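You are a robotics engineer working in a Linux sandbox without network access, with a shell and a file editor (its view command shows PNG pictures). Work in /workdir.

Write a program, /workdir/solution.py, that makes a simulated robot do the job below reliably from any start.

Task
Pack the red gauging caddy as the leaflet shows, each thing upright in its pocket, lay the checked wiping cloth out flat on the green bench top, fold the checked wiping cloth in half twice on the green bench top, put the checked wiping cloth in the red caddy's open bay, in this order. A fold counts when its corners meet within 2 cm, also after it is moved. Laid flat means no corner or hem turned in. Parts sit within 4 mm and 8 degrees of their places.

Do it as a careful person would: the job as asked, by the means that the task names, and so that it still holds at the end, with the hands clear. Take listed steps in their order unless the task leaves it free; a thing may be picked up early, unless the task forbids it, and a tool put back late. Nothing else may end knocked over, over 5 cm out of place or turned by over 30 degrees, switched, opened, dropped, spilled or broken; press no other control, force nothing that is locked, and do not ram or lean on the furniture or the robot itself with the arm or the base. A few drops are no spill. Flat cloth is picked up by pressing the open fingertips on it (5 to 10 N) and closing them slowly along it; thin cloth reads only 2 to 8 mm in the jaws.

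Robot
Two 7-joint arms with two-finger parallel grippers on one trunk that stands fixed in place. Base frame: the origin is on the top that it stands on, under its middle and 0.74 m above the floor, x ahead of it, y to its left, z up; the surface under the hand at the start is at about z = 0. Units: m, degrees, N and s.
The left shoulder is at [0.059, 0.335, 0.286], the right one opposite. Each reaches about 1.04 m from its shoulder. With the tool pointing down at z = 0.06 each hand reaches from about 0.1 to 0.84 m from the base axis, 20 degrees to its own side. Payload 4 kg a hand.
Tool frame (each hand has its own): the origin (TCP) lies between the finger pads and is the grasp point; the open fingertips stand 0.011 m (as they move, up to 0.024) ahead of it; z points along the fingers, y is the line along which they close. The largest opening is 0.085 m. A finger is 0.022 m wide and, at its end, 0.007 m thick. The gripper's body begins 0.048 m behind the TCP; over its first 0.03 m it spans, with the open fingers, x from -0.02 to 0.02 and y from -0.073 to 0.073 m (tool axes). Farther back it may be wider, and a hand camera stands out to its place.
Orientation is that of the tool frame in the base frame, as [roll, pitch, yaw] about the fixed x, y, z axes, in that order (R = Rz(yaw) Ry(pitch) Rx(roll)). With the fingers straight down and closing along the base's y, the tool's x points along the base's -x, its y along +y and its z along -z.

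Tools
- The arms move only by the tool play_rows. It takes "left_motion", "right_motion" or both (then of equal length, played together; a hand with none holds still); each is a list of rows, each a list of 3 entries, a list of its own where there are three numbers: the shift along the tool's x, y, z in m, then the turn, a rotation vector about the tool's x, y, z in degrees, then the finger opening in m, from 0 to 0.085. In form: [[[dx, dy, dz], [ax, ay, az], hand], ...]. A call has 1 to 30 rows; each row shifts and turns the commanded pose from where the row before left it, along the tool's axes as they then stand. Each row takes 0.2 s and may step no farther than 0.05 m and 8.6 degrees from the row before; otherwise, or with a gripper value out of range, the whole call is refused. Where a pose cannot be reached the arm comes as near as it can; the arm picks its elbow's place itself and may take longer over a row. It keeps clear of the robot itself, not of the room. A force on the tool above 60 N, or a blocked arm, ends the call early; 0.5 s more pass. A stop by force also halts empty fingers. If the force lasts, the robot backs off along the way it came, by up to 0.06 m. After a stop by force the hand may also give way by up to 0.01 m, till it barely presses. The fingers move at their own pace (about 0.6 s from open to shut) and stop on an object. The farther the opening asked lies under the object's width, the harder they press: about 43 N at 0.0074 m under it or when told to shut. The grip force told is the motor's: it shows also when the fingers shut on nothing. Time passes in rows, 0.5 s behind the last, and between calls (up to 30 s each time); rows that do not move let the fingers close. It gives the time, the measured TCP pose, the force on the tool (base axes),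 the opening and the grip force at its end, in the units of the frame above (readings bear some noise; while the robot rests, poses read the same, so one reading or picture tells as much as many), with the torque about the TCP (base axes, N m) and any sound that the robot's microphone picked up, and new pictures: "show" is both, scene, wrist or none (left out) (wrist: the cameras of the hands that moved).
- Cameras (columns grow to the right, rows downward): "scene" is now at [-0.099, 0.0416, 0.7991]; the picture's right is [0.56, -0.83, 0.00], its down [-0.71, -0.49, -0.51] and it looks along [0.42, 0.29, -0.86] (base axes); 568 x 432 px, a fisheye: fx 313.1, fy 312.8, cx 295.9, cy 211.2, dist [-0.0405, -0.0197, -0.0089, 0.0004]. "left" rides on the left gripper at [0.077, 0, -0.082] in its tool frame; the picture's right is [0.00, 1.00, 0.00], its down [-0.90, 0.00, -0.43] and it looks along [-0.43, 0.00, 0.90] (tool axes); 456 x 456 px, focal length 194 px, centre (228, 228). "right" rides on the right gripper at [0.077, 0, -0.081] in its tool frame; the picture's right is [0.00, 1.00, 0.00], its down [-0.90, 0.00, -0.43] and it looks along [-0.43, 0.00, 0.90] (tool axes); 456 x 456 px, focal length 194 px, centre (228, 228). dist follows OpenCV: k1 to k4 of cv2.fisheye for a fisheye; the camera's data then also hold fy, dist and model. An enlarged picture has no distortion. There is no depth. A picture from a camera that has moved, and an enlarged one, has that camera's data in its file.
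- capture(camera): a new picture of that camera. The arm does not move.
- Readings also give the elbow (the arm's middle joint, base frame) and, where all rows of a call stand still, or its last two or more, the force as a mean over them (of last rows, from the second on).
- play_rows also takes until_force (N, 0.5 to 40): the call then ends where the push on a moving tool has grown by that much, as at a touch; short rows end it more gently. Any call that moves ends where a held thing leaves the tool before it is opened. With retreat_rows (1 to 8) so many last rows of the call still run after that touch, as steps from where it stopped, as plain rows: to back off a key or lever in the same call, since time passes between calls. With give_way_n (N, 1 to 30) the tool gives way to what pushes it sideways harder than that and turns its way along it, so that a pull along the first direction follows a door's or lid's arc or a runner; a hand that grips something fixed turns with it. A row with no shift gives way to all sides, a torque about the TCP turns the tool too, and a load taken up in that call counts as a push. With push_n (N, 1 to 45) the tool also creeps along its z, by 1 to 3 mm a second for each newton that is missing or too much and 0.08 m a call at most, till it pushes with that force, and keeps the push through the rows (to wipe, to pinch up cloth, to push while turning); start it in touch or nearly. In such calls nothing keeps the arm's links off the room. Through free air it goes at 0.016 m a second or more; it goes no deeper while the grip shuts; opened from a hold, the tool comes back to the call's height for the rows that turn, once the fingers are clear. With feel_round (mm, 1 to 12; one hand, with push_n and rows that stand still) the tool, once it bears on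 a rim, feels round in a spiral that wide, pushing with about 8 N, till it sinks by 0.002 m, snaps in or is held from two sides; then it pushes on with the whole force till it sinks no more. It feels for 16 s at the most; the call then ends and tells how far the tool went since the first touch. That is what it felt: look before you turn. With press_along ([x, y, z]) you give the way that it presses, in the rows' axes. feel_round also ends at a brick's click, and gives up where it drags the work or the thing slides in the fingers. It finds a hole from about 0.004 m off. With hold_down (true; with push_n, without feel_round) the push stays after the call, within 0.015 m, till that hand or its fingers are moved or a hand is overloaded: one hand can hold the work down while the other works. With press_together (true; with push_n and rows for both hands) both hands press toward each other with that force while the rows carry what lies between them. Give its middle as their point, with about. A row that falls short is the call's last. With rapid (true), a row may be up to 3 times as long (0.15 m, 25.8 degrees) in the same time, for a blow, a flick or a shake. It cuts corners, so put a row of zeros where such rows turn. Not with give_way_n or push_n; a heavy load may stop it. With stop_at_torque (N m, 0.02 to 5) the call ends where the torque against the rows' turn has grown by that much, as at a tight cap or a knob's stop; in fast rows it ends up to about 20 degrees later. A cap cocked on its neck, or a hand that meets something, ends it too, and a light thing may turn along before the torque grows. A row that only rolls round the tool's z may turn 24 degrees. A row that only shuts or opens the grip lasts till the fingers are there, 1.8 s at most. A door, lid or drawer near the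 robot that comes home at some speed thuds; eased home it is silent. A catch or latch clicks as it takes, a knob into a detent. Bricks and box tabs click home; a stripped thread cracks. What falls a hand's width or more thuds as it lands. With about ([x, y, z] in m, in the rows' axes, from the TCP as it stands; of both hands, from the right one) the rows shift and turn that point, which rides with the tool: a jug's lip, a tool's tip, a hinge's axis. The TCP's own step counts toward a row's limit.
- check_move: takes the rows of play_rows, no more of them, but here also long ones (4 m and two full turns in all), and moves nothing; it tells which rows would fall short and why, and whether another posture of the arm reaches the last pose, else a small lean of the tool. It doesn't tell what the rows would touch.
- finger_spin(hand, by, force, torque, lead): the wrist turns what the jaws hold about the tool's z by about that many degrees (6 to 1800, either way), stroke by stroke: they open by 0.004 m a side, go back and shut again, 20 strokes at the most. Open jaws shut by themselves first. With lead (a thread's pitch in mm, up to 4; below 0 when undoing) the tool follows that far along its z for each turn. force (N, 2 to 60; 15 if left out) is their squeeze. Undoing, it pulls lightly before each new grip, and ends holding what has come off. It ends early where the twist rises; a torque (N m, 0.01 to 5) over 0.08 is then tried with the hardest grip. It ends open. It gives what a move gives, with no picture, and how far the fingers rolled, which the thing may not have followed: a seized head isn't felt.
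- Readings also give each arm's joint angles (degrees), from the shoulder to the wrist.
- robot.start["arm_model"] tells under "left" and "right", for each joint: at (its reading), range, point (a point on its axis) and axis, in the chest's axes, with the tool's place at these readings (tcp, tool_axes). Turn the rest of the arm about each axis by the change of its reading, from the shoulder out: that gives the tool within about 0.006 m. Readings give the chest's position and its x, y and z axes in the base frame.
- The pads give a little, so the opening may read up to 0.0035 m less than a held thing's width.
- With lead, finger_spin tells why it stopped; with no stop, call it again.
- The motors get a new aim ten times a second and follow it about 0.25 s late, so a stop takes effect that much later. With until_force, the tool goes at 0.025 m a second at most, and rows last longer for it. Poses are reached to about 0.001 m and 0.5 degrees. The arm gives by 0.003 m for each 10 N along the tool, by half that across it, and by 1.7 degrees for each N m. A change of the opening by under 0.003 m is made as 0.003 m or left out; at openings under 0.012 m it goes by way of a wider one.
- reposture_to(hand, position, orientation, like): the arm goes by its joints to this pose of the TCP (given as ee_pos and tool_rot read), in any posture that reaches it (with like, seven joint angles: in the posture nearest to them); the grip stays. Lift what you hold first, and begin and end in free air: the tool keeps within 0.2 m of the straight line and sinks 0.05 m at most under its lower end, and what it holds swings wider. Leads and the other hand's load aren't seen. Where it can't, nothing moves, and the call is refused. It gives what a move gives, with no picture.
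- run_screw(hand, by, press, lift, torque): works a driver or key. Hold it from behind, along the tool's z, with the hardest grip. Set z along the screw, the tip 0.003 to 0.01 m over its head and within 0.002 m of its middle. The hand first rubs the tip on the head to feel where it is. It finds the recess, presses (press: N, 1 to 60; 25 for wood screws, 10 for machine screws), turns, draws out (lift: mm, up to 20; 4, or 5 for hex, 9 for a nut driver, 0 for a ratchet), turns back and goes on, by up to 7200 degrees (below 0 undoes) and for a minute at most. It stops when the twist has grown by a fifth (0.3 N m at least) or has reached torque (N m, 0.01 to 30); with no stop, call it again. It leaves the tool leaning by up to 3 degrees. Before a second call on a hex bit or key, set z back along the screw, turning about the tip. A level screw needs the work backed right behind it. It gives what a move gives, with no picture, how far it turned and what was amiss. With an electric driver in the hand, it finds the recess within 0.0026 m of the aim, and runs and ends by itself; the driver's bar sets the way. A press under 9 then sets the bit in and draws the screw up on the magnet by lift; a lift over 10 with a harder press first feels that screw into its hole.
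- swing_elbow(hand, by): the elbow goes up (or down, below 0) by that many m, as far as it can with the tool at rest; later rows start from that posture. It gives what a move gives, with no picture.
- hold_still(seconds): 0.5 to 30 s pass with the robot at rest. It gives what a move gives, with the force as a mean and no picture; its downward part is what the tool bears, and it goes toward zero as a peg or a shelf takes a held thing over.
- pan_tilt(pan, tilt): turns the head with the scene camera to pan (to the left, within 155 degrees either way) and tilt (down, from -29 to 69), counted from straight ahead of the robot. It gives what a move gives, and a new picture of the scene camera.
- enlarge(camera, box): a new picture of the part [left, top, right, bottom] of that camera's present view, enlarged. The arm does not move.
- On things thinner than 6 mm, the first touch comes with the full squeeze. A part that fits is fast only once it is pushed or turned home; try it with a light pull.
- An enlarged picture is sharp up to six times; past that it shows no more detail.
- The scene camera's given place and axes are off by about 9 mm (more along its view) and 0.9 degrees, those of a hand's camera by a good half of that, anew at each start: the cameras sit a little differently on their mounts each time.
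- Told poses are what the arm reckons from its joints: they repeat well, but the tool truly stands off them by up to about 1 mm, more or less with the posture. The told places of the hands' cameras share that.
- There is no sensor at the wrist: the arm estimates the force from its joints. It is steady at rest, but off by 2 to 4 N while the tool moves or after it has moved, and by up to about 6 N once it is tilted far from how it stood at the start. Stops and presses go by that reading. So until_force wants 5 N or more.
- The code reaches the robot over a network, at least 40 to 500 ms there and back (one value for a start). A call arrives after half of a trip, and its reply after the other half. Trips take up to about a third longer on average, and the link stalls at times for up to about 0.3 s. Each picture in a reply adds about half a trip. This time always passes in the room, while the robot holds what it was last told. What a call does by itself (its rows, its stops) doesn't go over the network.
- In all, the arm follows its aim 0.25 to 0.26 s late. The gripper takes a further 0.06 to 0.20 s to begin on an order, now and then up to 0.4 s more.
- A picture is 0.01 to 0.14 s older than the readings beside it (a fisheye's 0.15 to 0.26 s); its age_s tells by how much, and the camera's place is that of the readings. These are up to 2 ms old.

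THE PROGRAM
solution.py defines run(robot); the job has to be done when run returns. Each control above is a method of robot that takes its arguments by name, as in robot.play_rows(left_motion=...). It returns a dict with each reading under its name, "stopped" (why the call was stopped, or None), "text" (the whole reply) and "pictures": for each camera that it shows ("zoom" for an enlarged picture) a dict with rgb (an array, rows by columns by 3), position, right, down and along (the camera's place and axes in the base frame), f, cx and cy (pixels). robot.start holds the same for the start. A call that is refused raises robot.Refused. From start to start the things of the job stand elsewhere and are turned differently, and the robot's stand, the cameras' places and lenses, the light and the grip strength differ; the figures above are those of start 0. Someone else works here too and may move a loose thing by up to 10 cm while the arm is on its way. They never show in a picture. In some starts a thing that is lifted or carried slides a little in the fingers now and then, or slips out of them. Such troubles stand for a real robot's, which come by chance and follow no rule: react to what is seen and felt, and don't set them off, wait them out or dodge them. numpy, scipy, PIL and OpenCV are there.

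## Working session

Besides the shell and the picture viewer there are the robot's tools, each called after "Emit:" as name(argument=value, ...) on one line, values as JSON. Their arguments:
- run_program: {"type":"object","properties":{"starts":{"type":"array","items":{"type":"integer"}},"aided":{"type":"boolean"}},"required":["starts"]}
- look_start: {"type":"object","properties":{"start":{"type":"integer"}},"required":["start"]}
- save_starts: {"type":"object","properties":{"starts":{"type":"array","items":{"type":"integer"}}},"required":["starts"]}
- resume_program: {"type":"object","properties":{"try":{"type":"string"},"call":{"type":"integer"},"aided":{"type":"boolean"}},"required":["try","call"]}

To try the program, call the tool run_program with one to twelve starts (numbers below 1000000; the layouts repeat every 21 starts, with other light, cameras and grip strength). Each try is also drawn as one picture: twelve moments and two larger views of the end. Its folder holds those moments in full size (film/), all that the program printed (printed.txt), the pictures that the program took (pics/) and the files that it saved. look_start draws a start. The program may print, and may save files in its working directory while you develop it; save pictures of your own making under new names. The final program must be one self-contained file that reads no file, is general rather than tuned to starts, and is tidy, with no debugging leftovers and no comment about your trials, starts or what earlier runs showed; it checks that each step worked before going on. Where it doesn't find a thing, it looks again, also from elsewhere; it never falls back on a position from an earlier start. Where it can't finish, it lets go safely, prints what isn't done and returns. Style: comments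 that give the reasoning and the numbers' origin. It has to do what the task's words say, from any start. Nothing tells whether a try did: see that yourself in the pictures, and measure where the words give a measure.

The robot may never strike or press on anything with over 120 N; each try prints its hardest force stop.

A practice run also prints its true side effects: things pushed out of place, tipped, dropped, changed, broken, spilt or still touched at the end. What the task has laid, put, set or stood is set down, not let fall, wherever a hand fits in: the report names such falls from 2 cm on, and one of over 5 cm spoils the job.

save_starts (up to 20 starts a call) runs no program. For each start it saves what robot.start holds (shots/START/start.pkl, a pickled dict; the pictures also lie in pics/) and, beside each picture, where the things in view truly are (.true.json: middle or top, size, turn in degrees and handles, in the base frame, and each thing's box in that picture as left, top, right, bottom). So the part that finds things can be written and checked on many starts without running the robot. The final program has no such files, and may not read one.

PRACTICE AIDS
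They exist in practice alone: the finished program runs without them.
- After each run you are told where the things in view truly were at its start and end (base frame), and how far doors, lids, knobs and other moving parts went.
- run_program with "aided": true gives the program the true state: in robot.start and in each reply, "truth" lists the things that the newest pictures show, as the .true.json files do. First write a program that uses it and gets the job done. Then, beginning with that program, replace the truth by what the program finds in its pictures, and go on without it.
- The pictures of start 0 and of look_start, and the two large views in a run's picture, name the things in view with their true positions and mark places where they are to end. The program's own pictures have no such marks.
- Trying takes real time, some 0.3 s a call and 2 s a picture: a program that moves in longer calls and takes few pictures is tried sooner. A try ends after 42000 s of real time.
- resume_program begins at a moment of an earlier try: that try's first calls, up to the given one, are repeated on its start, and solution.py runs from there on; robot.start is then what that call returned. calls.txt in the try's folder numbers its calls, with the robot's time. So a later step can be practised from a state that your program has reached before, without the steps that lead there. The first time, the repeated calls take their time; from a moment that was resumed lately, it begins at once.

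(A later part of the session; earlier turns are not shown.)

```bash
cd /workdir; cat dev.py devc.py; cat pl.sh cl.sh off.py mk2.py
```

```text
# ======== development hooks (never in the final file)
import json, time, os, functools, traceback
np.set_printoptions(precision=1, suppress=True, linewidth=220)
LOG = open('log.txt', 'w'); DAT = open('data.jsonl', 'w'); T0 = time.time(); DEV = {'truth': {}, 'n': 0, 'depth': 0}
BM = np.array([[1, 1, 0], [-1, 1, 0], [0, 0, 2 ** .5]]) / 2 ** .5
def log(*a): print('%5.1f' % DEV.get('t', 0), *a, file=LOG, flush=True)
def mm(x): return ','.join('%.1f' % (k * 1000) for k in x)
def show(x):
    if isinstance(x, Thing): return '<%s %s>' % (x.kind.name, mm(x.place.at))
    if isinstance(x, Kind): return x.name
    if isinstance(x, Place): return '(%s y%.1f)' % (mm(x.at), x.yaw)
    if isinstance(x, Grip): return 'G(%s tip%.0f sl%.0f tilt%d %d>%d m%.1f)' % (x.hand, x.tip * 1000, x.slack * 1000, x.tilt, x.taking, x.putting, x.merit * 1000)
    if isinstance(x, np.ndarray): return mm(x) if x.ndim == 1 and len(x) < 7 else '[..]'
    if isinstance(x, (tuple, list)): return '[' + ' '.join(show(k) for k in x[:6]) + ']'
    if isinstance(x, (float, np.floating)): return '%.4g' % x
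    if isinstance(x, (bool, np.bool_, int, str, np.integer)) or x is None: return str(x)
    return '_'
def trace(owner, *names):
    for name in names:
        def wrapf(f, name=name):
            @functools.wraps(f)
            def g(*a, **k):
                before = ' '.join(s for s in map(show, a) if s != '_'); r = f(*a, **k); log(name, before, '->', show(r)); return r
            return g
        if owner is None: globals()[name] = wrapf(globals()[name])
        else: setattr(owner, name, wrapf(getattr(owner, name)))
def ticket(n, tag):
    for i in range(100):
        try: os.mkdir('/tmp/ticket_%s_%d' % (tag, i)); return i % n
        except FileExistsError: pass
class Spy:
    def __init__(s, robot): s.r = robot; s.start = robot.start; s.Refused = robot.Refused; s.last = robot.start; s.seen(robot.start)
    def seen(s, r):
        used = set()
        for t in r.get('truth') or []:
            if 'centre' in t and 'cloth' not in t['name']:
                old = DEV['truth'].setdefault(t['name'], []); c = np.array(t['centre'])
                if len(old) < (2 if 'bottle' in t['name'] else 1) and all(length(o['centre'] - c) > .03 for o in old): old.append(t); continue
                if 'bottle' in t['name']:
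                    allb = [x for x in r['truth'] if x['name'] == t['name']]
                    if len(allb) == 2: DEV['truth'][t['name']] = allb
                    if t['tilt'] > 5: log('   TRUE bottle tilt', t['tilt'], mm(c))
                    continue
                o = old[0]; d = length(o['centre'] - c)
                if d > .0025 or abs(o['tilt'] - t['tilt']) > 2:
                    if t['foot_top_z'][0] < .004 or t['tilt'] > 3 or t['name'] in ('gauging caddy', 'leaflet'): log('   TRUE', t['name'], mm(o['centre']), '>', mm(c), 'tilt', t['tilt'], 'yaw', t['yaw'], 'foot', t['foot_top_z'][0])
                    old[0] = t
            elif 'cloth' in t['name']: DEV['cloth'] = t
    def __getattr__(s, name):
        def call(**k):
            r = getattr(s.r, name)(**k); DEV['n'] += 1
            if name == 'check_move':
                bad = [x for key, x in r.items() if 'short' in key]
                if bad: log('   check', str(bad)[:110])
                return r
            if 't' in r: DEV['t'] = r['t']
            if 'left_ee_pos' in r: s.last = r
            s.seen(r)
            if name == 'play_rows' and (r['stopped'] or 'feel_round' in k or 'until_force' in k and DEV.get('verbose')):
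                h = 'left' if 'left_motion' in k else 'right'
                log('   #%d' % DEV['n'], h, 'feel' if 'feel_round' in k else '', mm(r[h + '_ee_pos']), 'w %.1f' % (r[h + '_grip_width'] * 1000), 'F', np.array(r[h + '_ft_force']), str(r['stopped'])[:70])
            for cam, p in (r.get('pictures') or {}).items():
                c = k.get('camera', cam); f = 'p%03d_%s%s.png' % (DEV['n'], c, 'Z' if cam == 'zoom' else '')
                cv2.imwrite(f, p['rgb'][:, :, ::-1])
                print(json.dumps(dict(file=f, camera=c, t=DEV.get('t'), tag=DEV.get('tag'), mount=DEV['rig'].mount[c].tolist() if 'rig' in DEV else None, rot=s.last.get(c + '_tool_rot'), pos=s.last.get(c + '_ee_pos'), width=s.last.get(c + '_grip_width'), truth=r.get('truth'),
                                      cam={a: np.array(x).tolist() for a, x in p.items() if a != 'rgb'}), default=lambda x: np.array(x).tolist()), file=DAT, flush=True)
            return r
        return call
_move = Rig.move
def move(self, hand, way, *a, **k):
    r = _move(self, hand, way, *a, **k); e = self.pose(hand)[0] - way[-1][0]
    if not r and length(e) > .008 and 'push_n' not in k: log('   SHORT', hand, mm(e), self.last[hand + '_joint angles'])
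    return r
Rig.move = move
def truth_err(thing):
    T = DEV['truth'].get(thing.kind.name, [])
    return min((flat(thing.place.at - t['centre']) for t in T), key=length)[:2] if T else []
# ---- cloth hooks
def C(): return np.array(DEV['cloth']['own_corners']) if 'cloth' in DEV else np.zeros((4, 3))
def uvz(p): return ','.join('%.0f' % (k * 1000) for k in np.asarray(p) @ BM.T)
def cl(tag):
    c = C(); t = DEV.get('cloth', {}); D = np.linalg.norm(c[:, None] - c[None], axis=2) * 1000
    if D.max() < 90: s = 'SPREAD %.0f (01 %.0f 02 %.0f 03 %.0f 12 %.0f 13 %.0f 23 %.0f)' % (D.max(), D[0, 1], D[0, 2], D[0, 3], D[1, 2], D[1, 3], D[2, 3])
    elif max(D[0, 3], D[1, 2]) < 90:
        e = unit(flat(c[0] + c[3] - c[1] - c[2])); d = left_of(e); s = 'PAIRS 2-1 %.0f,%.0f 3-0 %.0f,%.0f len %.0f' % (*(np.array([e, d]) @ (c[2] - c[1]) * 1000), *(np.array([e, d]) @ (c[3] - c[0]) * 1000), length(c[0] + c[3] - c[1] - c[2]) * 500)
    else: s = ''
    log('  CL', tag, s, ' '.join(uvz(p) for p in c), 'open', t.get('lies_open'), 'top', t.get('top_z'))
def after(owner, name, post, pre=None):
    f = getattr(owner, name)
    @functools.wraps(f)
    def g(*a, **k):
        if pre: pre(*a, **k)
        r = f(*a, **k); post(r, *a, **k); return r
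    setattr(owner, name, g)
def tagged(owner, *names):
    for name in names: after(owner, name, lambda *a, **k: None, lambda *a, name=name, **k: (DEV.__setitem__('tag', name), log('==', name)))
tagged(Spreader, 'spread'); tagged(Folder, 'fold_once', 'fold_again', 'stow')
after(Spreader, 'see_cloth', lambda v, s, c: (log('see #%d' % DEV['n'], 'area %.2f' % (v.area / SIDE ** 2), 'mid', uvz(v.middle), 'edge %.1f' % (s.room.bench.edge * 1000), 'byaw %.1f' % s.room.bench.yaw,
      'edge err %.1f' % (((s.room.bench.at(v.middle @ s.room.bench.u, s.room.bench.edge) @ BM.T)[1] - .289) * 1000)), cl('seen')))
def rect_log(p, v, size, yaws):
    if size != SHEET: log('  rect', uvz(p.at), 'yaw %.1f' % (p.yaw - 45), 'true in rect', ' '.join('%.0f,%.0f' % tuple(q[:2] * 1000) for q in p.local(C())))
after(ClothView, 'rectangle', rect_log)
after(ClothView, 'sheet', lambda p, v: log('  sheet', uvz(p.at), 'yaw %.1f' % (p.yaw - 45), 'true in sheet', ' '.join('%.0f,%.0f' % tuple(q[:2] * 1000) for q in p.local(C()))))
after(ClothView, 'fills', lambda r, v, p, size: log('  fills', r, mm(v.shortfalls(p, size)), 'beyond %.1f' % (np.percentile(v.beyond(p, size), 98) * 1000)))
after(ClothView, 'flaps', lambda r, v, p: log('  flaps', ['reach %.0f err %s' % (f.reach * 1000, mm(min((flat(f.tip - c) for c in C()), key=length)[:2])) for f in r]))
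after(Spreader, 'pinch', lambda r, s, h, p, rot, w: log('  pinch', h, uvz(p), 'w %.1f' % (r * 1000)))
after(Spreader, 'slide', lambda r, s, p, line, legs, *a: log('  slide', uvz(p), [(uvz(q), round(float(t))) for q, t in legs]))
after(Spreader, 'turn_back', lambda *a: cl('turned')); after(Spreader, 'brush_out', lambda *a: cl('brushed'))
def hem_log(r, s, hand, sheet, sides, rot):
    if r is None: return log('  hem', hand, 'FAILED')
    r = [r]
    c = DEV['c0']; a, b = sorted(c, key=lambda q: q @ towards(sheet.yaw) * (1 if hand == 'left' else -1))[2:]
    log('  hem', hand, 'sides', sides, 'pinch - true middle', mm(((r[0] - (a + b) / 2) @ yawed(sheet.yaw))[:2]), 'hem len %.0f' % (length(a - b) * 1000), np.round(s.rig.last[hand + '_joint angles']))
after(Folder, 'pinch_hem', hem_log, lambda *a: DEV.__setitem__('c0', C()))
after(Folder, 'grip_overhang', lambda r, s, p, *a: (log('  overhang', uvz(p), 'w %.1f' % (s.rig.width('left') * 1000), r is not None, 'F', np.array(s.rig.last['left_ft_force']) @ BM.T, 'tip', uvz(s.rig.pose('left')[0] + s.rig.pose('left')[1][:, 2] * .024)), cl('gripped')))
after(Folder, 'is_stowed', lambda r, s: (log('stowed', r), cl('END')))
_play = Rig.play
def play(self, rows, **k):
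    w = DEV.get('worker'); ends = {}
    if w and DEV.get('tag') in ('spread', 'fold_once', 'fold_again', 'stow'):
        for hand, rs in rows.items():
            p, R = self.pose(hand); worst = (1, None)
            for sh, tu, op in rs:
                p = p + R @ sh; R = R @ Rotation.from_rotvec(tu, degrees=True).as_matrix(); b = hand_balls(op); m = p + b[:, :3] @ R.T
                room = w.room; gaps = {'leaflet': room.leaflet_gap(m)}
                if DEV['tag'] != 'stow': gaps['caddy'] = box_gap(m, room.caddy, CADDY_SIZE[0] / 2, CADDY_SIZE[1] / 2, CADDY_SIZE[2])
                for t in room.things: gaps[t.kind.name] = t.gap(m)
                for n, g in gaps.items():
                    if (g - b[:, 3]).min() < worst[0]: worst = ((g - b[:, 3]).min(), n)
            ends[hand] = p
            if worst[0] < .01: log('   NEAR', hand, worst[1], '%.0f' % (worst[0] * 1000))
    r = _play(self, rows, **k)
    if len(rows) == 2:
        cl('both')
        for hand in rows:
            e = self.pose(hand)[0] - ends[hand]
            if length(e) > .003: log('   SHORT2', hand, mm(e), np.round(self.last[hand + '_joint angles']), r)
    return r
Rig.play = play
def spy(points):
    rig = DEV['rig']
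    if 'wide' not in DEV: DEV['wide'] = rig.look('scene')
    rig.look_closely('scene', DEV['wide'], points)
trace(None, 'calibrate', 'locate_caddy'); trace(Packer, 'plan', 'take', 'put_in', 'is_seated')
_c = Packer.confirm
def confirm(self, thing, grip):
    e = truth_err(thing); r = _c(self, thing, grip); log('confirm', r, 'err before', mm(e), 'after', mm(truth_err(thing))); return r
Packer.confirm = confirm
_s = Worker.survey
def survey(self, **k):
    _s(self, **k); log('survey', [(t.kind.name[-6:], mm(truth_err(t))) for t in self.room.things if not t.packed], 'missing', [k.name for k in self.missing()], show(self.room.leaflet))
Worker.survey = survey
_p = Packer.put_in
def put_in(self, grip, step):
    log('  held w %.1f' % (self.rig.width(grip.hand) * 1000), 'aim', mm(grip.pose(self.seat(step), grip.putting)[0])); return _p(self, grip, step)
Packer.put_in = put_in
after(Rig, 'untwist', lambda r, s, h, p, rot: log('   untwist', h, DEV['q'], '>', np.round(s.last[h + '_joint angles']), s.is_at(h, p, .01)), lambda s, h, *a: DEV.__setitem__('q', np.round(s.last[h + '_joint angles'])))
# ---- recovery hooks
def true_of(thing):
    T = [t for t in DEV.get('now', []) if t['name'] == thing.kind.name]
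    c = thing.place.world(thing.kind.laid(UP * thing.kind.upright.height / 2))
    if not T: return 'no truth'
    t = min(T, key=lambda t: length(c - t['centre'])); return 'err %s tilt %s yaw %s' % (mm(c - t['centre']), t['tilt'], t['yaw'])
def name_of(k): return k.name + ('/F%d' % FALLEN[k.upright].index(k) if k.fallen else '')
_seen = Spy.seen
def seen(s, r):
    if r.get('truth'): DEV['now'] = r['truth']
    _seen(s, r)
Spy.seen = seen
def strays_log(r, s, view, kind):
    if view.cell < .0007: log('   strays #%d' % DEV['n'], ' | '.join('%s %.3f y%.0f' % (name_of(t.kind)[-6:], sh, wrap(t.place.yaw)) for sh, t in sorted(r, key=lambda x: -x[0])[:4]))
after(Worker, 'strays', strays_log)
after(Worker, 'examine', lambda r, s, kind, p: log('examine', kind.name, mm(p), r, *((name_of(s.room.things[-1].kind), show(s.room.things[-1].place), true_of(s.room.things[-1])) if r else ())))
after(Packer, 'set_down', lambda r, s, thing, grip, goal: log('set_down', mm(goal[0]), 'heading %.0f lean %.0f' % (heading_and_lean(goal[1])[0], length(heading_and_lean(goal[1])[1])), np.round(s.rig.last[grip.hand + '_joint angles'])))
trace(Packer, 'stand_up')
def pinch_pictures(r, s, hand, p, rot, w):
    if DEV.get('tag') == 'fold_once':
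        s.rig.look_closely(hand, s.rig.look(hand), flat(p) + rings((0.11, 0))); cl('pinched %s #%d tip %s' % (hand, DEV['n'], uvz(s.rig.pose(hand)[0] + s.rig.pose(hand)[1][:, 2] * .024)))
after(Spreader, 'pinch', pinch_pictures)
def drops(todo, seed):
    rng = np.random.default_rng(seed); _take = Packer.take
    def take(self, thing, grip):
        r = _take(self, thing, grip); mode = todo.pop(thing.kind, None) if r else None
        if mode is None: return r
        rig, hand = self.rig, grip.hand; point, rot = rig.pose(hand); balls = np.vstack([grip.loaded_balls(thing), hand_balls(OPEN)])
        for _ in range(300):
            way = rng.uniform(0, 360) if mode == 'any' else thing.place.yaw + 180 * rng.integers(2) + 90 * (mode == 'side')
            turned = tilted(towards(way) * (72 if mode == 'side' else 58)) @ rot; at = point + flat(rng.normal(0, .04, 3))
            low = at - UP * ((at + balls[:, :3] @ turned.T)[:, 2] - balls[:, 3]).min() + UP * .015
            W = [(at + UP * .04, rot, None), (at + UP * .04, turned, None), (low, turned, None)]
            if (self.room.clearance([w[0] for w in W], np.array([w[1] for w in W]), balls, but=thing).min() > .012 and 40 < wrist_turn(hand, at, heading_and_lean(turned)[0]) < 320
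                    and length(heading_and_lean(turned)[1]) < 80 and all(in_reach(hand, w[0], w[1]) for w in W) and rig.can_follow(hand, W)):
                rig.move(hand, W); rig.jaws(hand, [OPEN] * 4); rig.move(hand, [(low + UP * .12, turned, None), (at + UP * .06, rot, 0.0)]); rig.jaws(hand, [0.0] * 2)
                log('DROPPED', thing.kind.name, mode, 'top toward %.0f' % wrap(way + 0), mm(low)); return True
        log('NO DROP'); return r
    Packer.take = take
#!/bin/bash
# pl.sh batch start [regex]  compact log
grep -v "TRUE dip bottle" runs/$1_start$2/log.txt | grep -E "${3:-.}" | sed -E 's/stopped in row ([0-9]+) \((left|right) hand\): the force on the tool changed.*/F-stop r\1/; s/; the commanded pose.*//; s/stopped in row ([0-9]+) \((left|right) hand\)/r\1/; s/,0\.0>/>/g; s/ +/ /g' | cut -c1-${W:-150}
#!/bin/bash
# cl.sh batch start from-tag [regex]
sed -n "/== $3/,\$p" runs/$1_start$2/log.txt | grep -v "TRUE dip" | grep -E "${4:-.}" | sed -E 's/ +/ /g' | cut -c1-${W:-170}
# offline access to whole-try pictures
from vt import *
globals().update(load('p0','p1','p2','p3','p4','p5')); np.set_printoptions(precision=1,suppress=True,linewidth=200)
BM = np.array([[1, 1, 0], [-1, 1, 0], [0, 0, 2 ** .5]]) / 2 ** .5
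def recs(run): return [dict(json.loads(l),dir='runs/'+run) for l in open('runs/%s/data.jsonl'%run)]
def pic(d):
    data=dict(d['cam']); data['rgb']=cv2.imread(d['dir']+'/'+d['file'])[:,:,::-1]
    car=np.array([data['right'],data['down'],data['along']]).T if d['camera']=='scene' else Rotation.from_euler('xyz',d['rot'],degrees=True).as_matrix()
    return Picture(data,car,np.array(d['mount']))
def cloth(d): return next((t for t in d['truth'] or [] if 'cloth' in t['name']),None)
def room(D):
    lf=[t for d in D for t in d['truth'] or [] if t['name']=='leaflet'][0]
    return Room(Bench(45,-.24,1.24,-.42,.289),Place(np.array([.269,.375,0]),45),Place(flat(lf['centre']),lf['yaw']+180))
def draw(v,pts=(),col=(0,0,255),im=None):
    if im is None: im=np.ascontiguousarray(v.rgb[...,::-1]).astype(np.uint8)
    for p in getattr(v,'outline',[]): x,y=v.cells(p+UP*v.height).round().astype(int); im[y,x]=(0,255,255)
    for p in pts: cv2.circle(im,tuple(v.cells(np.array(p)).round().astype(int).tolist()),3,col,1)
    return im
def sheet(ims,cols,size,out='/tmp/a.png'):
    ims=[cv2.resize(i,(size,size),interpolation=cv2.INTER_AREA) for i in ims]
    while len(ims)%cols: ims.append(ims[0]*0)
    cv2.imwrite(out,np.vstack([np.hstack(ims[i:i+cols]) for i in range(0,len(ims),cols)]))
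# mk2.py [exp.py] -> solution.py = src/p*.py (+ dev.py + exp)
import sys,glob
s=''.join(open(f).read() for f in sorted(glob.glob('/workdir/src/p*.py')))
if len(sys.argv)>1: s+=open('/workdir/dev.py').read()+''.join(open(f).read() for f in sys.argv[1:])
open('/workdir/solution.py','w').write(s); compile(s,'solution.py','exec')
```

```bash
cd /workdir; for s in 96 99; do echo "=== $s"; grep -n -B14 -A22 "Traceback" runs/030_start$s/log.txt | grep -v "TRUE bottle tilt" | grep -v '^\S*\s*\^' | cut -c1-190 | head -60; done
```

```text
=== 96
65-155.2 plan 1 [] -> [None None]
73-175.6 take <dip bottle 169.1,35.6,0.0> G(right tip9 sl8 tilt-15 258>0 m25.9) -> True
75-187.8    #95 right  141.2,-184.0,54.7 w 45.2 F [ 4.7 -1.6  5.8] stopped in row 6 (right hand): the force on the tool changed by as muc
76-191.7 set_down 139.4,-184.4,55.3 heading 180 lean 75 [ 170.   46.   34.  143.   28.   60. -160.]
77-196.9    SHORT right -17.2,-7.8,-10.1 [175.4, -26.1, 91.1, 63.9, 67.3, 46.9, -36.8]
78-204.7    untwist right [175. -26.  91.  64.  67.  47. -37.] > [46. 14.  3. 57. -3. 35.  2.] True
79:204.7 Traceback (most recent call last):
80-  File "solution.py", line 2393, in run
81-    try: w.pack(); log('PACKED')
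82-         ~~~~~~^^
83-  File "solution.py", line 1616, in pack
84-    self.pack_step(step)
85-    ~~~~~~~~~~~~~~^^^^^^
86-  File "solution.py", line 1590, in pack_step
87-    if not (fallen and self.stand_up(fallen[0], failed_fallen)):
88-                       ~~~~~~~~~~~~~^^^^^^^^^^^^^^^^^^^^^^^^^^
89-  File "solution.py", line 2210, in g
90-    before = ' '.join(s for s in map(show, a) if s != '_'); r = f(*a, **k); log(name, before, '->', show(r)); return r
91-                                                                ~^^^^^^^^^
92-  File "solution.py", line 1579, in stand_up
93-    self.park(grip.hand)
94-    ~~~~~~~~~^^^^^^^^^^^
95-  File "solution.py", line 1014, in park
96-    if (self.is_parked(hand) or self.travel(hand, point, rot)) and self.rig.is_twisted(hand):
97-                                ~~~~~~~~~~~^^^^^^^^^^^^^^^^^^
98-  File "solution.py", line 989, in travel
99-    way = self.room.route(hand, rig.pose(hand), (point, rot), hand_balls(opening))
100-  File "solution.py", line 971, in route
101-    return [(at, turned, None) for at, turned in best[1][:-1:2] + [best[1][-1], goal]]
=== 99
107-229.4 plan 1 [] -> [None None]
111-240.3    check ["row 18, 19 (row 18: the arm would meet the robot's body; short by 0.14 m and 20.0 degrees; another posture o
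112-240.3    check ["row 18, 19, 20 (row 18: the arm would meet the robot's body; short by 0.085 m and 12.0 degrees; another post
119-260.6 take <dip bottle 200.6,-176.0,0.0> G(left tip9 sl8 tilt40 62>0 m31.0) -> True
121:261.5 Traceback (most recent call last):
122-  File "solution.py", line 2393, in run
123-    try: w.pack(); log('PACKED')
124-         ~~~~~~^^
125-  File "solution.py", line 1616, in pack
126-    self.pack_step(step)
127-    ~~~~~~~~~~~~~~^^^^^^
128-  File "solution.py", line 1590, in pack_step
129-    if not (fallen and self.stand_up(fallen[0], failed_fallen)):
130-                       ~~~~~~~~~~~~~^^^^^^^^^^^^^^^^^^^^^^^^^^
131-  File "solution.py", line 2210, in g
132-    before = ' '.join(s for s in map(show, a) if s != '_'); r = f(*a, **k); log(name, before, '->', show(r)); return r
133-                                                                ~^^^^^^^^^
134-  File "solution.py", line 1574, in stand_up
135-    self.set_down(thing, grip, goal)
136-    ~~~~~~~~~~~~~^^^^^^^^^^^^^^^^^^^
137-  File "solution.py", line 2280, in g
138-    r = f(*a, **k); post(r, *a, **k); return r
139-  File "solution.py", line 1471, in set_down
140-    self.carry(thing, grip, goal)
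141-    ~~~~~~~~~~^^^^^^^^^^^^^^^^^^^
142-  File "solution.py", line 1412, in carry
143-    if not rig.move(hand, way, step=0.04):
```

```bash
cd /workdir; for s in 100; do echo "=== $s"; W=170 ./pl.sh 030 $s "DROP|examine|stand_up|set_down|TRUE dip w|take|survey|GIVE|PACKED" | grep -v "TRUE bottle tilt" | sed -n '/DROPPED dip weight/,$p' | head -70; done
```

```text
=== 100
359.0 DROPPED dip weight any top toward 91 299.4,77.3,65.8
363.0 set_down 296.1,69.2,74.1 heading 135 lean 15 [ 14. 22. -48. 81. 12. 98. -16.]
384.9 examine dip weight 107.5,59.1,0.0 True dip weight/F0 (106.2,59.0,0.0 y97.1) err -0.3,0.6,0.0 tilt 90 yaw 7.0
384.9 survey [('ometer', '0.2,1.9'), (' torch', '-0.8,2.9'), ('weight', '-0.8,5.0')] missing [] (577.3,195.9,0.0 y57.5)
405.2 TRUE dip weight 107.0,54.0,11.0 > 107.0,52.0,121.0 tilt 90 yaw 7.0 foot 0.106
405.2 take <dip weight 106.2,59.0> G(right tip2 sl8 tilt-15 277>0 m27.8) -> True
406.1 TRUE dip weight 107.0,52.0,121.0 > 107.0,52.0,144.0 tilt 90 yaw 7.0 foot 0.129
410.0 TRUE dip weight 107.0,52.0,144.0 > 166.0,113.0,144.0 tilt 26 yaw 63.0 foot 0.098
412.5 TRUE dip weight 166.0,113.0,144.0 > 165.0,115.0,147.0 tilt 25 yaw 64.0 foot 0.1
414.0 TRUE dip weight 165.0,115.0,147.0 > 168.0,115.0,134.0 tilt 26 yaw 64.0 foot 0.088
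415.6 TRUE dip weight 168.0,115.0,134.0 > 170.0,115.0,123.0 tilt 26 yaw 64.0 foot 0.077
417.1 TRUE dip weight 170.0,115.0,123.0 > 146.0,155.0,11.0 tilt 90 yaw 30.0 foot -0.004
419.7 set_down 214.7,104.2,52.0 heading -60 lean 75 [ -5. 26. -66. 116. -36. 35. 91.]
434.3 examine dip weight 206.2,119.0,0.0 True dip weight/F0 (143.4,160.2,0.0 y120.1) err -0.4,1.4,0.0 tilt 90 yaw 30.0
434.3 stand_up <dip weight 106.2,59.0> [] -> True
458.2 TRUE dip weight 146.0,155.0,11.0 > 146.0,156.0,121.0 tilt 90 yaw 30.0 foot 0.106
458.2 take <dip weight 143.4,160.2> G(left tip2 sl8 tilt-15 120>0 m14.5) -> True
461.5 TRUE dip weight 146.0,156.0,121.0 > 245.0,56.0,121.0 tilt 90 yaw 1.0 foot 0.105
466.9 TRUE dip weight 245.0,56.0,121.0 > 245.0,56.0,11.0 tilt 90 yaw 1.0 foot -0.004
468.4 TRUE dip weight 245.0,56.0,11.0 > 240.0,56.0,11.0 tilt 90 yaw 0.0 foot -0.003
471.2 TRUE dip weight 240.0,56.0,11.0 > 227.0,56.0,11.0 tilt 90 yaw 0.0 foot -0.004
471.2 set_down 243.4,56.5,28.1 heading 90 lean 15 [ 31. 28. -44. 106. 25. 70. 3.]
487.3 examine dip weight 243.4,60.2,0.0 True dip weight/F0 (226.3,61.3,0.0 y90.1) err -0.7,0.9,0.0 tilt 90 yaw 0.0
487.3 stand_up <dip weight 143.4,160.2> [] -> True
507.1 TRUE dip weight 227.0,56.0,11.0 > 226.0,56.0,120.0 tilt 90 yaw 0.0 foot 0.105
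507.1 take <dip weight 226.3,61.3> G(right tip2 sl8 tilt-15 270>0 m31.0) -> True
508.0 TRUE dip weight 226.0,56.0,120.0 > 226.0,55.0,144.0 tilt 90 yaw 0.0 foot 0.128
510.8 TRUE dip weight 226.0,55.0,144.0 > 186.0,129.0,145.0 tilt 31 yaw -24.0 foot 0.099
512.1 TRUE dip weight 186.0,129.0,145.0 > 183.0,133.0,149.0 tilt 30 yaw -24.0 foot 0.103
513.3 TRUE dip weight 183.0,133.0,149.0 > 180.0,136.0,152.0 tilt 29 yaw -23.0 foot 0.106
518.7 TRUE dip weight 180.0,136.0,152.0 > 180.0,136.0,43.0 tilt 29 yaw -24.0 foot -0.003
521.4 TRUE dip weight 180.0,136.0,43.0 > 173.0,154.0,11.0 tilt 90 yaw 21.0 foot -0.004
523.6 set_down 174.8,146.5,52.0 heading -60 lean 75 [ 2. 49. -72. 119. 16. 17. 46.]
538.2 examine dip weight 166.3,161.3,0.0 True dip weight/F0 (170.1,158.8,0.0 y111.5) err -1.3,0.7,0.0 tilt 90 yaw 21.0
538.2 stand_up <dip weight 226.3,61.3> [] -> True
558.1 TRUE dip weight 173.0,154.0,11.0 > 172.0,155.0,121.0 tilt 90 yaw 21.0 foot 0.105
558.1 take <dip weight 170.1,158.8> G(right tip2 sl8 tilt0 111>0 m16.0) -> True
564.9 TRUE dip weight 172.0,155.0,121.0 > 268.0,64.0,120.0 tilt 90 yaw -150.0 foot 0.105
570.4 TRUE dip weight 268.0,64.0,120.0 > 267.0,64.0,11.0 tilt 90 yaw -150.0 foot -0.004
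574.6 set_down 270.1,58.8,26.0 heading -60 lean 0 [ 22. 44. -68. 97. 43. 70. 19.]
593.3 examine dip weight 270.1,58.8,0.0 True dip weight/F0 (269.3,61.6,0.0 y299.8) err 0.2,1.4,0.0 tilt 90 yaw -150.0
593.3 stand_up <dip weight 170.1,158.8> [] -> True
617.5 TRUE dip weight 267.0,64.0,11.0 > 268.0,65.0,120.0 tilt 90 yaw -150.0 foot 0.105
617.5 take <dip weight 269.3,61.6> G(left tip2 sl8 tilt-15 479>0 m31.0) -> True
618.4 TRUE dip weight 268.0,65.0,120.0 > 268.0,65.0,143.0 tilt 90 yaw -150.0 foot 0.128
628.6 TRUE dip weight 410.0,-79.0,154.0 > 411.0,-80.0,44.0 tilt 0 yaw -176.0 foot 0.0
632.4 set_down 394.6,-69.9,52.0 heading 150 lean 75 [ 47. 50. -35. 141. 136. 97. -164.]
667.4 examine dip weight 409.3,-78.4,0.0 True dip weight (411.5,-79.8,0.0 y0.0) err 0.5,0.2,0.0 tilt 0 yaw -176.0
667.4 stand_up <dip weight 269.3,61.6> [] -> True
683.3 take <dip weight 410.3,-80.5> G(right tip48 sl7 tilt15 210>240 m13.9) -> True
710.1 take <safety torch 216.1,-159.1> G(right tip70 sl7 tilt0 225>255 m15.4) -> True
736.0 take <cased thermometer 116.6,-18.5,4.0> G(right tip108 sl7 tilt15 330>315 m12.1) -> True
748.4 PACKED
919.9 GIVEUP the cloth's fold is not neat
```

```bash
cd /workdir; grep -v "TRUE bottle tilt" runs/030_start100/log.txt | awk '$1>=405 && $1<=420 || $1>=507 && $1<=524 || $1>=617 && $1<=633' | cut -c1-230; grep -A8 'in carry' runs/030_start99/log.txt | cut -c1-200;  grep -v "TRUE bottle tilt" runs/030_start99/log.txt | awk '$1>=229 && $1<=262' | cut -c1-230
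```

```text
405.2    TRUE dip weight 107.0,54.0,11.0 > 107.0,52.0,121.0 tilt 90 yaw 7.0 foot 0.106
405.2 take <dip weight 106.2,59.0,0.0> G(right tip2 sl8 tilt-15 277>0 m27.8) -> True
406.1    TRUE dip weight 107.0,52.0,121.0 > 107.0,52.0,144.0 tilt 90 yaw 7.0 foot 0.129
410.0    TRUE dip weight 107.0,52.0,144.0 > 166.0,113.0,144.0 tilt 26 yaw 63.0 foot 0.098
410.0    #224 right  172.1,103.5,160.3 w 21.5 F [-2.6 -1.3  0.1] stopped in row 12 (right hand): the arm was blocked (upper arm on some
411.2    #225 right  173.8,103.9,159.8 w 21.5 F [-0.2 -1.   0.9] stopped in row 3 (right hand): the arm was blocked (upper arm on somet
412.5    TRUE dip weight 166.0,113.0,144.0 > 165.0,115.0,147.0 tilt 25 yaw 64.0 foot 0.1
412.5    #226 right  171.7,105.1,162.7 w 21.5 F [-0.8  0.2 -0.1] stopped in row 3 (right hand): the arm was blocked (upper arm on somet
414.0    TRUE dip weight 165.0,115.0,147.0 > 168.0,115.0,134.0 tilt 26 yaw 64.0 foot 0.088
414.0    #227 right  173.4,105.8,150.6 w 21.5 F [-1.4  0.3 -0.2] stopped in row 2 (right hand): the arm was blocked (upper arm on somet
415.6    TRUE dip weight 168.0,115.0,134.0 > 170.0,115.0,123.0 tilt 26 yaw 64.0 foot 0.077
415.6    #228 right  175.2,106.3,139.8 w 21.5 F [-2.1  0.7  1.7] stopped in row 2 (right hand): the arm was blocked (upper arm on somet
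417.1    TRUE dip weight 170.0,115.0,123.0 > 146.0,155.0,11.0 tilt 90 yaw 30.0 foot -0.004
419.7 set_down 214.7,104.2,52.0 heading -60 lean 75 [ -5.  26. -66. 116. -36.  35.  91.]
507.1    TRUE dip weight 227.0,56.0,11.0 > 226.0,56.0,120.0 tilt 90 yaw 0.0 foot 0.105
507.1 take <dip weight 226.3,61.3,0.0> G(right tip2 sl8 tilt-15 270>0 m31.0) -> True
508.0    TRUE dip weight 226.0,56.0,120.0 > 226.0,55.0,144.0 tilt 90 yaw 0.0 foot 0.128
510.8    TRUE dip weight 226.0,55.0,144.0 > 186.0,129.0,145.0 tilt 31 yaw -24.0 foot 0.099
510.8    #268 right  191.8,120.1,161.8 w 21.5 F [-0.5 -0.9 -1.3] stopped in row 11 (right hand): the arm was blocked (upper arm on some
512.1    TRUE dip weight 186.0,129.0,145.0 > 183.0,133.0,149.0 tilt 30 yaw -24.0 foot 0.103
512.1    #269 right  189.0,123.8,165.9 w 21.5 F [-0.2 -1.3 -0.4] stopped in row 3 (right hand): the arm was blocked (upper arm on somet
513.3    TRUE dip weight 183.0,133.0,149.0 > 180.0,136.0,152.0 tilt 29 yaw -23.0 foot 0.106
513.3    #270 right  186.1,126.1,168.6 w 21.5 F [-1.2 -0.6  0.3] stopped in row 3 (right hand): the arm was blocked (upper arm on somet
518.7    TRUE dip weight 180.0,136.0,152.0 > 180.0,136.0,43.0 tilt 29 yaw -24.0 foot -0.003
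518.7    #271 right  186.3,126.5,59.6 w 21.5 F [0.6 0.5 0.7] stopped in row 7 (right hand): the force on the tool changed by as muc
519.9    #272 right  186.6,126.9,59.5 w 21.5 F [0.6 0.8 0.7] stopped in row 1 (right hand): the force on the tool changed by as muc
521.4    TRUE dip weight 180.0,136.0,43.0 > 173.0,154.0,11.0 tilt 90 yaw 21.0 foot -0.004
523.6    #274 right  185.8,126.7,193.8 w 85.1 F [-0.1 -0.6  1.5] stopped in row 7 (right hand): the arm was blocked; the commanded pose
523.6 set_down 174.8,146.5,52.0 heading -60 lean 75 [  2.  49. -72. 119.  16.  17.  46.]
617.5    TRUE dip weight 267.0,64.0,11.0 > 268.0,65.0,120.0 tilt 90 yaw -150.0 foot 0.105
617.5 take <dip weight 269.3,61.6,0.0> G(left tip2 sl8 tilt-15 479>0 m31.0) -> True
618.4    TRUE dip weight 268.0,65.0,120.0 > 268.0,65.0,143.0 tilt 90 yaw -150.0 foot 0.128
628.6    TRUE dip weight 410.0,-79.0,154.0 > 411.0,-80.0,44.0 tilt 0 yaw -176.0 foot 0.0
628.6    #314 left  394.7,-70.7,51.1 w 21.5 F [ 3.8 -0.5  0.9] stopped in row 6 (left hand): the force on the tool changed by as much
632.4 set_down 394.6,-69.9,52.0 heading 150 lean 75 [  47.   50.  -35.  141.  136.   97. -164.]
  File "solution.py", line 1412, in carry
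    if not rig.move(hand, way, step=0.04):
           ~~~~~~~~^^^^^^^^^^^^^^^^^^^^^^
  File "solution.py", line 2258, in move
    r = _move(self, hand, way, *a, **k); e = self.pose(hand)[0] - way[-1][0]
  File "solution.py", line 391, in move
    return self.play(self.rows({hand: way}, step, turn), **options)
           ~~~~~~~~~^^^^^^^^^^^^^^^^^^^^^^^^^^^^^^^^^^^^^^^^^^^^^^^
  File "solution.py", line 2319, in play
229.4    strays #115 tle/F0 0.897 y62 | bottle 0.367 y0
229.4 examine dip bottle 199.0,-176.4,0.0 True dip bottle/F0 (200.6,-176.0,0.0 y62.0) err 1.4,-0.2,0.0 tilt 90 yaw 150.0
229.4 stand_up <dip bottle 179.0,-36.4,0.0> [] -> True
229.4 plan 1 [] -> [None None]
240.3    check ["row 18, 19 (row 18: the arm would meet the robot's body; short by 0.14 m and 20.0 degrees; another posture o
240.3    check ["row 18, 19, 20 (row 18: the arm would meet the robot's body; short by 0.085 m and 12.0 degrees; another post
260.6 take <dip bottle 200.6,-176.0,0.0> G(left tip9 sl8 tilt40 62>0 m31.0) -> True
261.5 Traceback (most recent call last):
```

```bash
cd /workdir; for s in 101; do echo "=== $s"; W=190 ./pl.sh 030 $s "DROP|examine|stand_up|set_down|TRUE dip w|take|survey|GIVE|PACKED|#[0-9]+ (left|right)|SHORT" | grep -v "TRUE bottle tilt" | sed -n '/take <dip weight/,$p' | head -75; done
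```

```text
=== 101
451.5 take <dip weight 142.1,275.8> G(left tip48 sl7 tilt-28 150>210 m12.4) -> True
453.1 TRUE dip weight 142.0,249.0,45.0 > 142.0,221.0,11.0 tilt 90 yaw -179.0 foot 0.0
455.3 set_down 147.8,272.5,74.4 heading 150 lean 28 [ 16. -4. -15. 121. -1. 91. -0.]
476.2 examine dip weight 143.0,218.5,0.0 True dip weight/F0 (142.2,216.9,0.0 y270.9) err 0.1,0.3,0.0 tilt 90 yaw -179.0
476.2 survey [('ometer', '-0.8,2.9'), (' torch', '-1.7,4.5'), ('weight', '0.2,-4.1')] missing [] (527.0,150.5,0.0 y41.3)
491.1 TRUE dip weight 142.0,221.0,11.0 > 86.0,178.0,11.0 tilt 90 yaw 163.0 foot -0.001
497.8 take <dip weight 142.2,216.9> G(left tip2 sl8 tilt-28 450>0 m31.0) -> False
503.5 stand_up <dip weight 142.2,216.9> [] -> False
520.9 examine dip weight 85.0,175.8,0.0 True dip weight/F0 (84.1,174.3,0.0 y252.7) err -0.6,0.5,0.0 tilt 90 yaw 163.0
520.9 survey [('ometer', '-0.8,2.9'), (' torch', '-1.7,4.4'), ('weight', '-1.9,-3.7')] missing [] (527.0,150.5,0.0 y41.3)
543.2 TRUE dip weight 86.0,178.0,11.0 > 86.0,178.0,121.0 tilt 90 yaw 163.0 foot 0.109
543.2 take <dip weight 84.1,174.3> G(right tip2 sl8 tilt0 252>0 m10.5) -> True
547.0 TRUE dip weight 86.0,178.0,121.0 > 188.0,157.0,121.0 tilt 90 yaw 120.0 foot 0.109
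552.6 TRUE dip weight 188.0,157.0,121.0 > 187.0,157.0,11.0 tilt 90 yaw 120.0 foot -0.001
552.6 #296 right 183.7,154.4,25.7 w 21.6 F [ 0.1 0.5 -1.5] F-stop r6
557.1 set_down 184.1,154.3,26.0 heading -150 lean 0 [ 91. 33. 24. 88. -15. 62. -33.]
571.2 examine dip weight 184.1,154.3,0.0 True dip weight/F0 (183.5,155.7,0.0 y210.1) err 0.3,0.9,0.0 tilt 90 yaw 120.0
571.2 stand_up <dip weight 84.1,174.3> [G(left tip2 sl8 tilt-28 450>0 m31.0)] -> True
577.4 SHORT left 87.0,-117.0,-31.6 [-175.3, -41.7, -84.0, 84.0, -42.0, 98.1, 44.7]
600.5 TRUE dip weight 187.0,157.0,11.0 > 187.0,158.0,121.0 tilt 90 yaw 120.0 foot 0.109
600.5 take <dip weight 183.5,155.7> G(right tip2 sl8 tilt-15 390>0 m31.0) -> True
601.5 TRUE dip weight 187.0,158.0,121.0 > 187.0,158.0,145.0 tilt 90 yaw 120.0 foot 0.133
609.1 TRUE dip weight 187.0,158.0,145.0 > 286.0,92.0,12.0 tilt 92 yaw -55.0 foot -0.004
609.1 #318 right 221.3,104.2,162.2 w 14.5 F [-3.3 1.6 -0.4] r28: the held thing left the tool; the comm
610.6 TRUE dip weight 286.0,92.0,12.0 > 288.0,89.0,11.0 tilt 90 yaw -51.0 foot -0.002
612.8 set_down 226.4,95.7,52.0 heading 180 lean 75 [ 96. 31. -14. 102. 67. 91. -110.]
626.0 examine dip weight 243.5,95.7,0.0 True dip weight/F0 (292.2,92.4,0.0 y39.3) err 0.8,0.6,0.0 tilt 90 yaw -51.0
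626.0 stand_up <dip weight 183.5,155.7> [G(left tip2 sl8 tilt-28 450>0 m31.0)] -> True
651.3 TRUE dip weight 288.0,89.0,11.0 > 288.0,89.0,123.0 tilt 90 yaw -51.0 foot 0.11
651.3 take <dip weight 292.2,92.4> G(left tip2 sl8 tilt0 39>0 m13.8) -> True
656.7 TRUE dip weight 288.0,89.0,123.0 > 277.0,-50.0,122.0 tilt 90 yaw 60.0 foot 0.109
662.2 TRUE dip weight 277.0,-50.0,122.0 > 277.0,-50.0,11.0 tilt 90 yaw 60.0 foot -0.002
662.2 #339 left 291.8,-58.6,25.3 w 21.2 F [ 0.7 -0.4 -2.9] F-stop r6
666.7 set_down 291.2,-58.6,26.0 heading 150 lean 0 [ 44. 29. -23. 96. 13. 58. -41.]
687.2 examine dip weight 272.2,-47.6,0.0 True dip weight/F0 (273.7,-48.6,0.0 y149.6) err -0.5,0.2,0.0 tilt 90 yaw 60.0
687.2 stand_up <dip weight 292.2,92.4> [G(left tip2 sl8 tilt-28 450>0 m31.0)] -> True
717.9 TRUE dip weight 277.0,-50.0,11.0 > 277.0,-51.0,122.0 tilt 90 yaw 59.0 foot 0.108
717.9 take <dip weight 273.7,-48.6> G(left tip2 sl8 tilt-15 329>0 m31.0) -> True
719.0 TRUE dip weight 277.0,-51.0,122.0 > 278.0,-51.0,145.0 tilt 90 yaw 59.0 foot 0.132
731.5 TRUE dip weight 294.0,-189.0,154.0 > 294.0,-190.0,44.0 tilt 0 yaw -72.0 foot 0.0
731.5 #363 left 285.3,-175.3,51.7 w 21.6 F [ 1.6 0.4 -2.3] F-stop r6
735.4 set_down 285.2,-173.8,52.0 heading 120 lean 75 [ 46. 51. -38. 142. 163. 88. -154.]
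767.4 examine dip weight 293.7,-188.6,0.0 True dip weight (294.2,-190.1,0.0 y0.0) err 0.2,-0.1,0.0 tilt 0 yaw -72.0
767.4 stand_up <dip weight 273.7,-48.6> [G(left tip2 sl8 tilt-28 450>0 m31.0)] -> True
792.5 take <dip weight 293.2,-189.8> G(right tip48 sl7 tilt-15 225>15 m12.8) -> True
804.5 #390 right 284.1,316.3,81.7 w 22.1 F [-0.3 0.2 -1.2] F-stop r3
823.1 take <safety torch 129.3,-147.3> G(right tip70 sl7 tilt-15 255>30 m12.6) -> True
834.5 #408 right 258.1,283.0,103.7 w 31.5 F [-1. -0.4 0.5] F-stop r3
858.0 take <cased thermometer 116.2,-17.9,4.0> G(right tip108 sl7 tilt15 330>315 m11.9) -> True
867.3 #429 right 318.6,280.0,144.0 w 17.7 F [0.5 1.2 0.4] F-stop r3
870.4 PACKED
885.9 #440 left 511.3,626.4,12.0 w 85.1 F [ 1.7 -0.1 0.9] F-stop r1
899.2 #448 left 578.3,618.1,25.3 w 32.4 F [-1. -2.1 1.2] F-stop r1
922.4 #456 left 572.8,457.4,25.9 w 11.5 F [ 0.7 -0.7 -0.6] F-stop r1
926.5 #458 left 559.8,429.7,54.2 w 69.7 F [-1.9 -1.4 -1.5] r1: the held thing left the tool; the comman
954.0 #474 left 336.8,564.0,24.0 w 40.7 F [ 0.4 -0.3 -0.6] F-stop r1
966.2 #482 left 485.8,658.2,12.0 w 85.1 F [ 0.4 -2.1 0.1] F-stop r1
980.6 #493 left 556.8,736.1,26.0 w 38.4 F [-1.1 -1.6 0. ] F-stop r1
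999.2 #502 right 393.7,493.7,26.3 w 38.0 F [-2. 2.4 0.8] F-stop r1
1010.9 SHORT2 right 0.8,-1.5,-7.0 [ 58. 58. -4. 53. 14. 27. -14.] None
1039.7 #517 left 508.2,605.9,13.0 w 85.1 F [ 2.5 -1.3 1.5] F-stop r1
1081.2 #535 left 471.1,571.0,14.9 w 85.1 F [ 1.9 -2.1 0.4] F-stop r1
```

```bash
cd /workdir; grep -A30 'in carry' runs/030_start99/log.txt | tail -24 | cut -c1-260; grep -h "blocked" runs/0[23]*/log.txt | cut -c1-260 | sed -E 's/^ *[0-9.]+ +#[0-9]+//' | head -20; grep -l blocked runs/0[23]*/log.txt; ls runs/030_start100; grep -n "22[3-6]" runs/030_start100/calls.txt | head
```

```text
           ~~~~~~~~~^^^^^^^^^^^^^^^^^^^^^^^^^^^^^^^^^^^^^^^^^^^^^^^
  File "solution.py", line 2319, in play
    r = _play(self, rows, **k)
  File "solution.py", line 382, in play
    self.last = self.robot.play_rows(**part, **options)
                ~~~~~~~~~~~~~~~~~~~~^^^^^^^^^^^^^^^^^^^
  File "solution.py", line 2238, in call
    r = getattr(s.r, name)(**k); DEV['n'] += 1
           ~~~~~~~~~~~~^^
Refused: row 2 steps farther than a row can; nothing moved

269.3    TRUE bottle tilt 41 440.0,602.0,303.0
271.6    TRUE bottle tilt 46 281.0,730.0,339.0
271.6 == spread
275.7    TRUE bottle tilt 45 -7229.0,4708.0,-60706.0
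275.7    TRUE bottle tilt 45 -7229.0,4708.0,-60706.0
275.7    TRUE bottle tilt 45 -7229.0,4708.0,-60706.0
278.1    TRUE bottle tilt 45 -7229.0,4708.0,-60706.0
278.1    TRUE bottle tilt 45 -7229.0,4708.0,-60706.0
278.1    TRUE bottle tilt 45 -7229.0,4708.0,-60706.0
 left  60.0,212.2,234.6 w 84.9 F [-1.8  1.8  1.5] stopped in row 5 (left hand): the arm was blocked (arm near the robot'
 right  172.1,103.5,160.3 w 21.5 F [-2.6 -1.3  0.1] stopped in row 12 (right hand): the arm was blocked (upper arm on some
 right  173.8,103.9,159.8 w 21.5 F [-0.2 -1.   0.9] stopped in row 3 (right hand): the arm was blocked (upper arm on somet
 right  171.7,105.1,162.7 w 21.5 F [-0.8  0.2 -0.1] stopped in row 3 (right hand): the arm was blocked (upper arm on somet
 right  173.4,105.8,150.6 w 21.5 F [-1.4  0.3 -0.2] stopped in row 2 (right hand): the arm was blocked (upper arm on somet
 right  175.2,106.3,139.8 w 21.5 F [-2.1  0.7  1.7] stopped in row 2 (right hand): the arm was blocked (upper arm on somet
 right  191.8,120.1,161.8 w 21.5 F [-0.5 -0.9 -1.3] stopped in row 11 (right hand): the arm was blocked (upper arm on some
 right  189.0,123.8,165.9 w 21.5 F [-0.2 -1.3 -0.4] stopped in row 3 (right hand): the arm was blocked (upper arm on somet
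 right  186.1,126.1,168.6 w 21.5 F [-1.2 -0.6  0.3] stopped in row 3 (right hand): the arm was blocked (upper arm on somet
 right  185.8,126.7,193.8 w 85.1 F [-0.1 -0.6  1.5] stopped in row 7 (right hand): the arm was blocked; the commanded pose
 right  173.3,120.9,165.1 w 26.7 F [-0.4 -2.6  0.7] stopped in row 11 (right hand): the arm was blocked (upper arm on some
 right  174.4,123.7,165.0 w 26.7 F [-1.3 -2.4 -0.3] stopped in row 3 (right hand): the arm was blocked (upper arm on somet
 right  172.1,125.7,167.5 w 26.7 F [ 0.2 -1.  -0.2] stopped in row 3 (right hand): the arm was blocked (upper arm on somet
 right  172.8,126.5,144.4 w 26.7 F [-1.3 -1.1  1. ] stopped in row 2 (right hand): the arm was blocked (upper arm on somet
 right  173.0,128.0,116.3 w 26.7 F [-0.8 -0.8 -1.2] stopped in row 3 (right hand): the arm was blocked (upper arm on somet
runs/029_start84/log.txt
runs/030_start100/log.txt
runs/030_start89/log.txt
calls.txt
data.jsonl
film
film.png
log.txt
p005_scene.png
p006_scene.png
p007_sceneZ.png
p009_right.png
p010_rightZ.png
p012_right.png
p013_rightZ.png
p015_right.png
p016_rightZ.png
p019_left.png
p020_leftZ.png
p022_left.png
p023_leftZ.png
p025_left.png
p026_leftZ.png
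p029_scene.png
p030_sceneZ.png
p031_sceneZ.png
p034_left.png
p035_leftZ.png
p042_left.png
p043_leftZ.png
p048_left.png
p049_leftZ.png
p052_left.png
p053_leftZ.png
p060_left.png
p061_leftZ.png
p066_left.png
p067_leftZ.png
p075_left.png
p076_leftZ.png
p090_scene.png
p091_scene.png
p092_sceneZ.png
p093_sceneZ.png
p094_sceneZ.png
p095_sceneZ.png
p096_sceneZ.png
p097_sceneZ.png
p098_sceneZ.png
p099_sceneZ.png
p101_left.png
p102_leftZ.png
p104_left.png
p105_leftZ.png
p107_scene.png
p122_right.png
p123_rightZ.png
p125_right.png
p126_rightZ.png
p129_right.png
p130_rightZ.png
p137_right.png
p138_rightZ.png
p143_right.png
p144_rightZ.png
p148_left.png
p149_leftZ.png
p156_left.png
p157_leftZ.png
p162_left.png
p163_leftZ.png
p166_left.png
p167_leftZ.png
p174_left.png
p175_leftZ.png
p180_left.png
p181_leftZ.png
p184_left.png
p185_leftZ.png
p199_scene.png
p200_scene.png
p201_sceneZ.png
p202_sceneZ.png
p203_sceneZ.png
p204_sceneZ.png
p205_sceneZ.png
p206_sceneZ.png
p207_sceneZ.png
p208_sceneZ.png
p210_left.png
p211_leftZ.png
p213_left.png
p214_leftZ.png
p216_scene.png
p233_left.png
p234_leftZ.png
p236_left.png
p237_leftZ.png
p240_scene.png
p254_left.png
p255_leftZ.png
p257_left.png
p258_leftZ.png
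p260_scene.png
p277_left.png
p278_leftZ.png
p280_left.png
p281_leftZ.png
p283_scene.png
p298_left.png
p299_leftZ.png
p301_left.png
p302_leftZ.png
p305_scene.png
p321_right.png
p322_rightZ.png
p324_right.png
p325_rightZ.png
p328_right.png
p329_rightZ.png
p336_right.png
p337_rightZ.png
p342_right.png
p343_rightZ.png
p346_right.png
p347_rightZ.png
p354_right.png
p355_rightZ.png
p360_right.png
p361_rightZ.png
p364_right.png
p365_rightZ.png
p372_right.png
p373_rightZ.png
p378_right.png
p379_rightZ.png
p382_left.png
p383_leftZ.png
p390_left.png
p391_leftZ.png
p406_left.png
p407_leftZ.png
p409_left.png
p410_leftZ.png
p415_left.png
p416_leftZ.png
p423_left.png
p424_leftZ.png
p431_left.png
p432_leftZ.png
p434_left.png
p435_leftZ.png
p440_left.png
p441_leftZ.png
p443_right.png
p444_rightZ.png
p449_right.png
p450_rightZ.png
p458_left.png
p459_leftZ.png
p466_left.png
p467_leftZ.png
pics
printed.txt
solution.py
119:119 226.6 s play_rows
223:223 406.1 s play_rows
224:224 410.0 s play_rows
225:225 411.2 s play_rows
226:226 412.5 s play_rows
```

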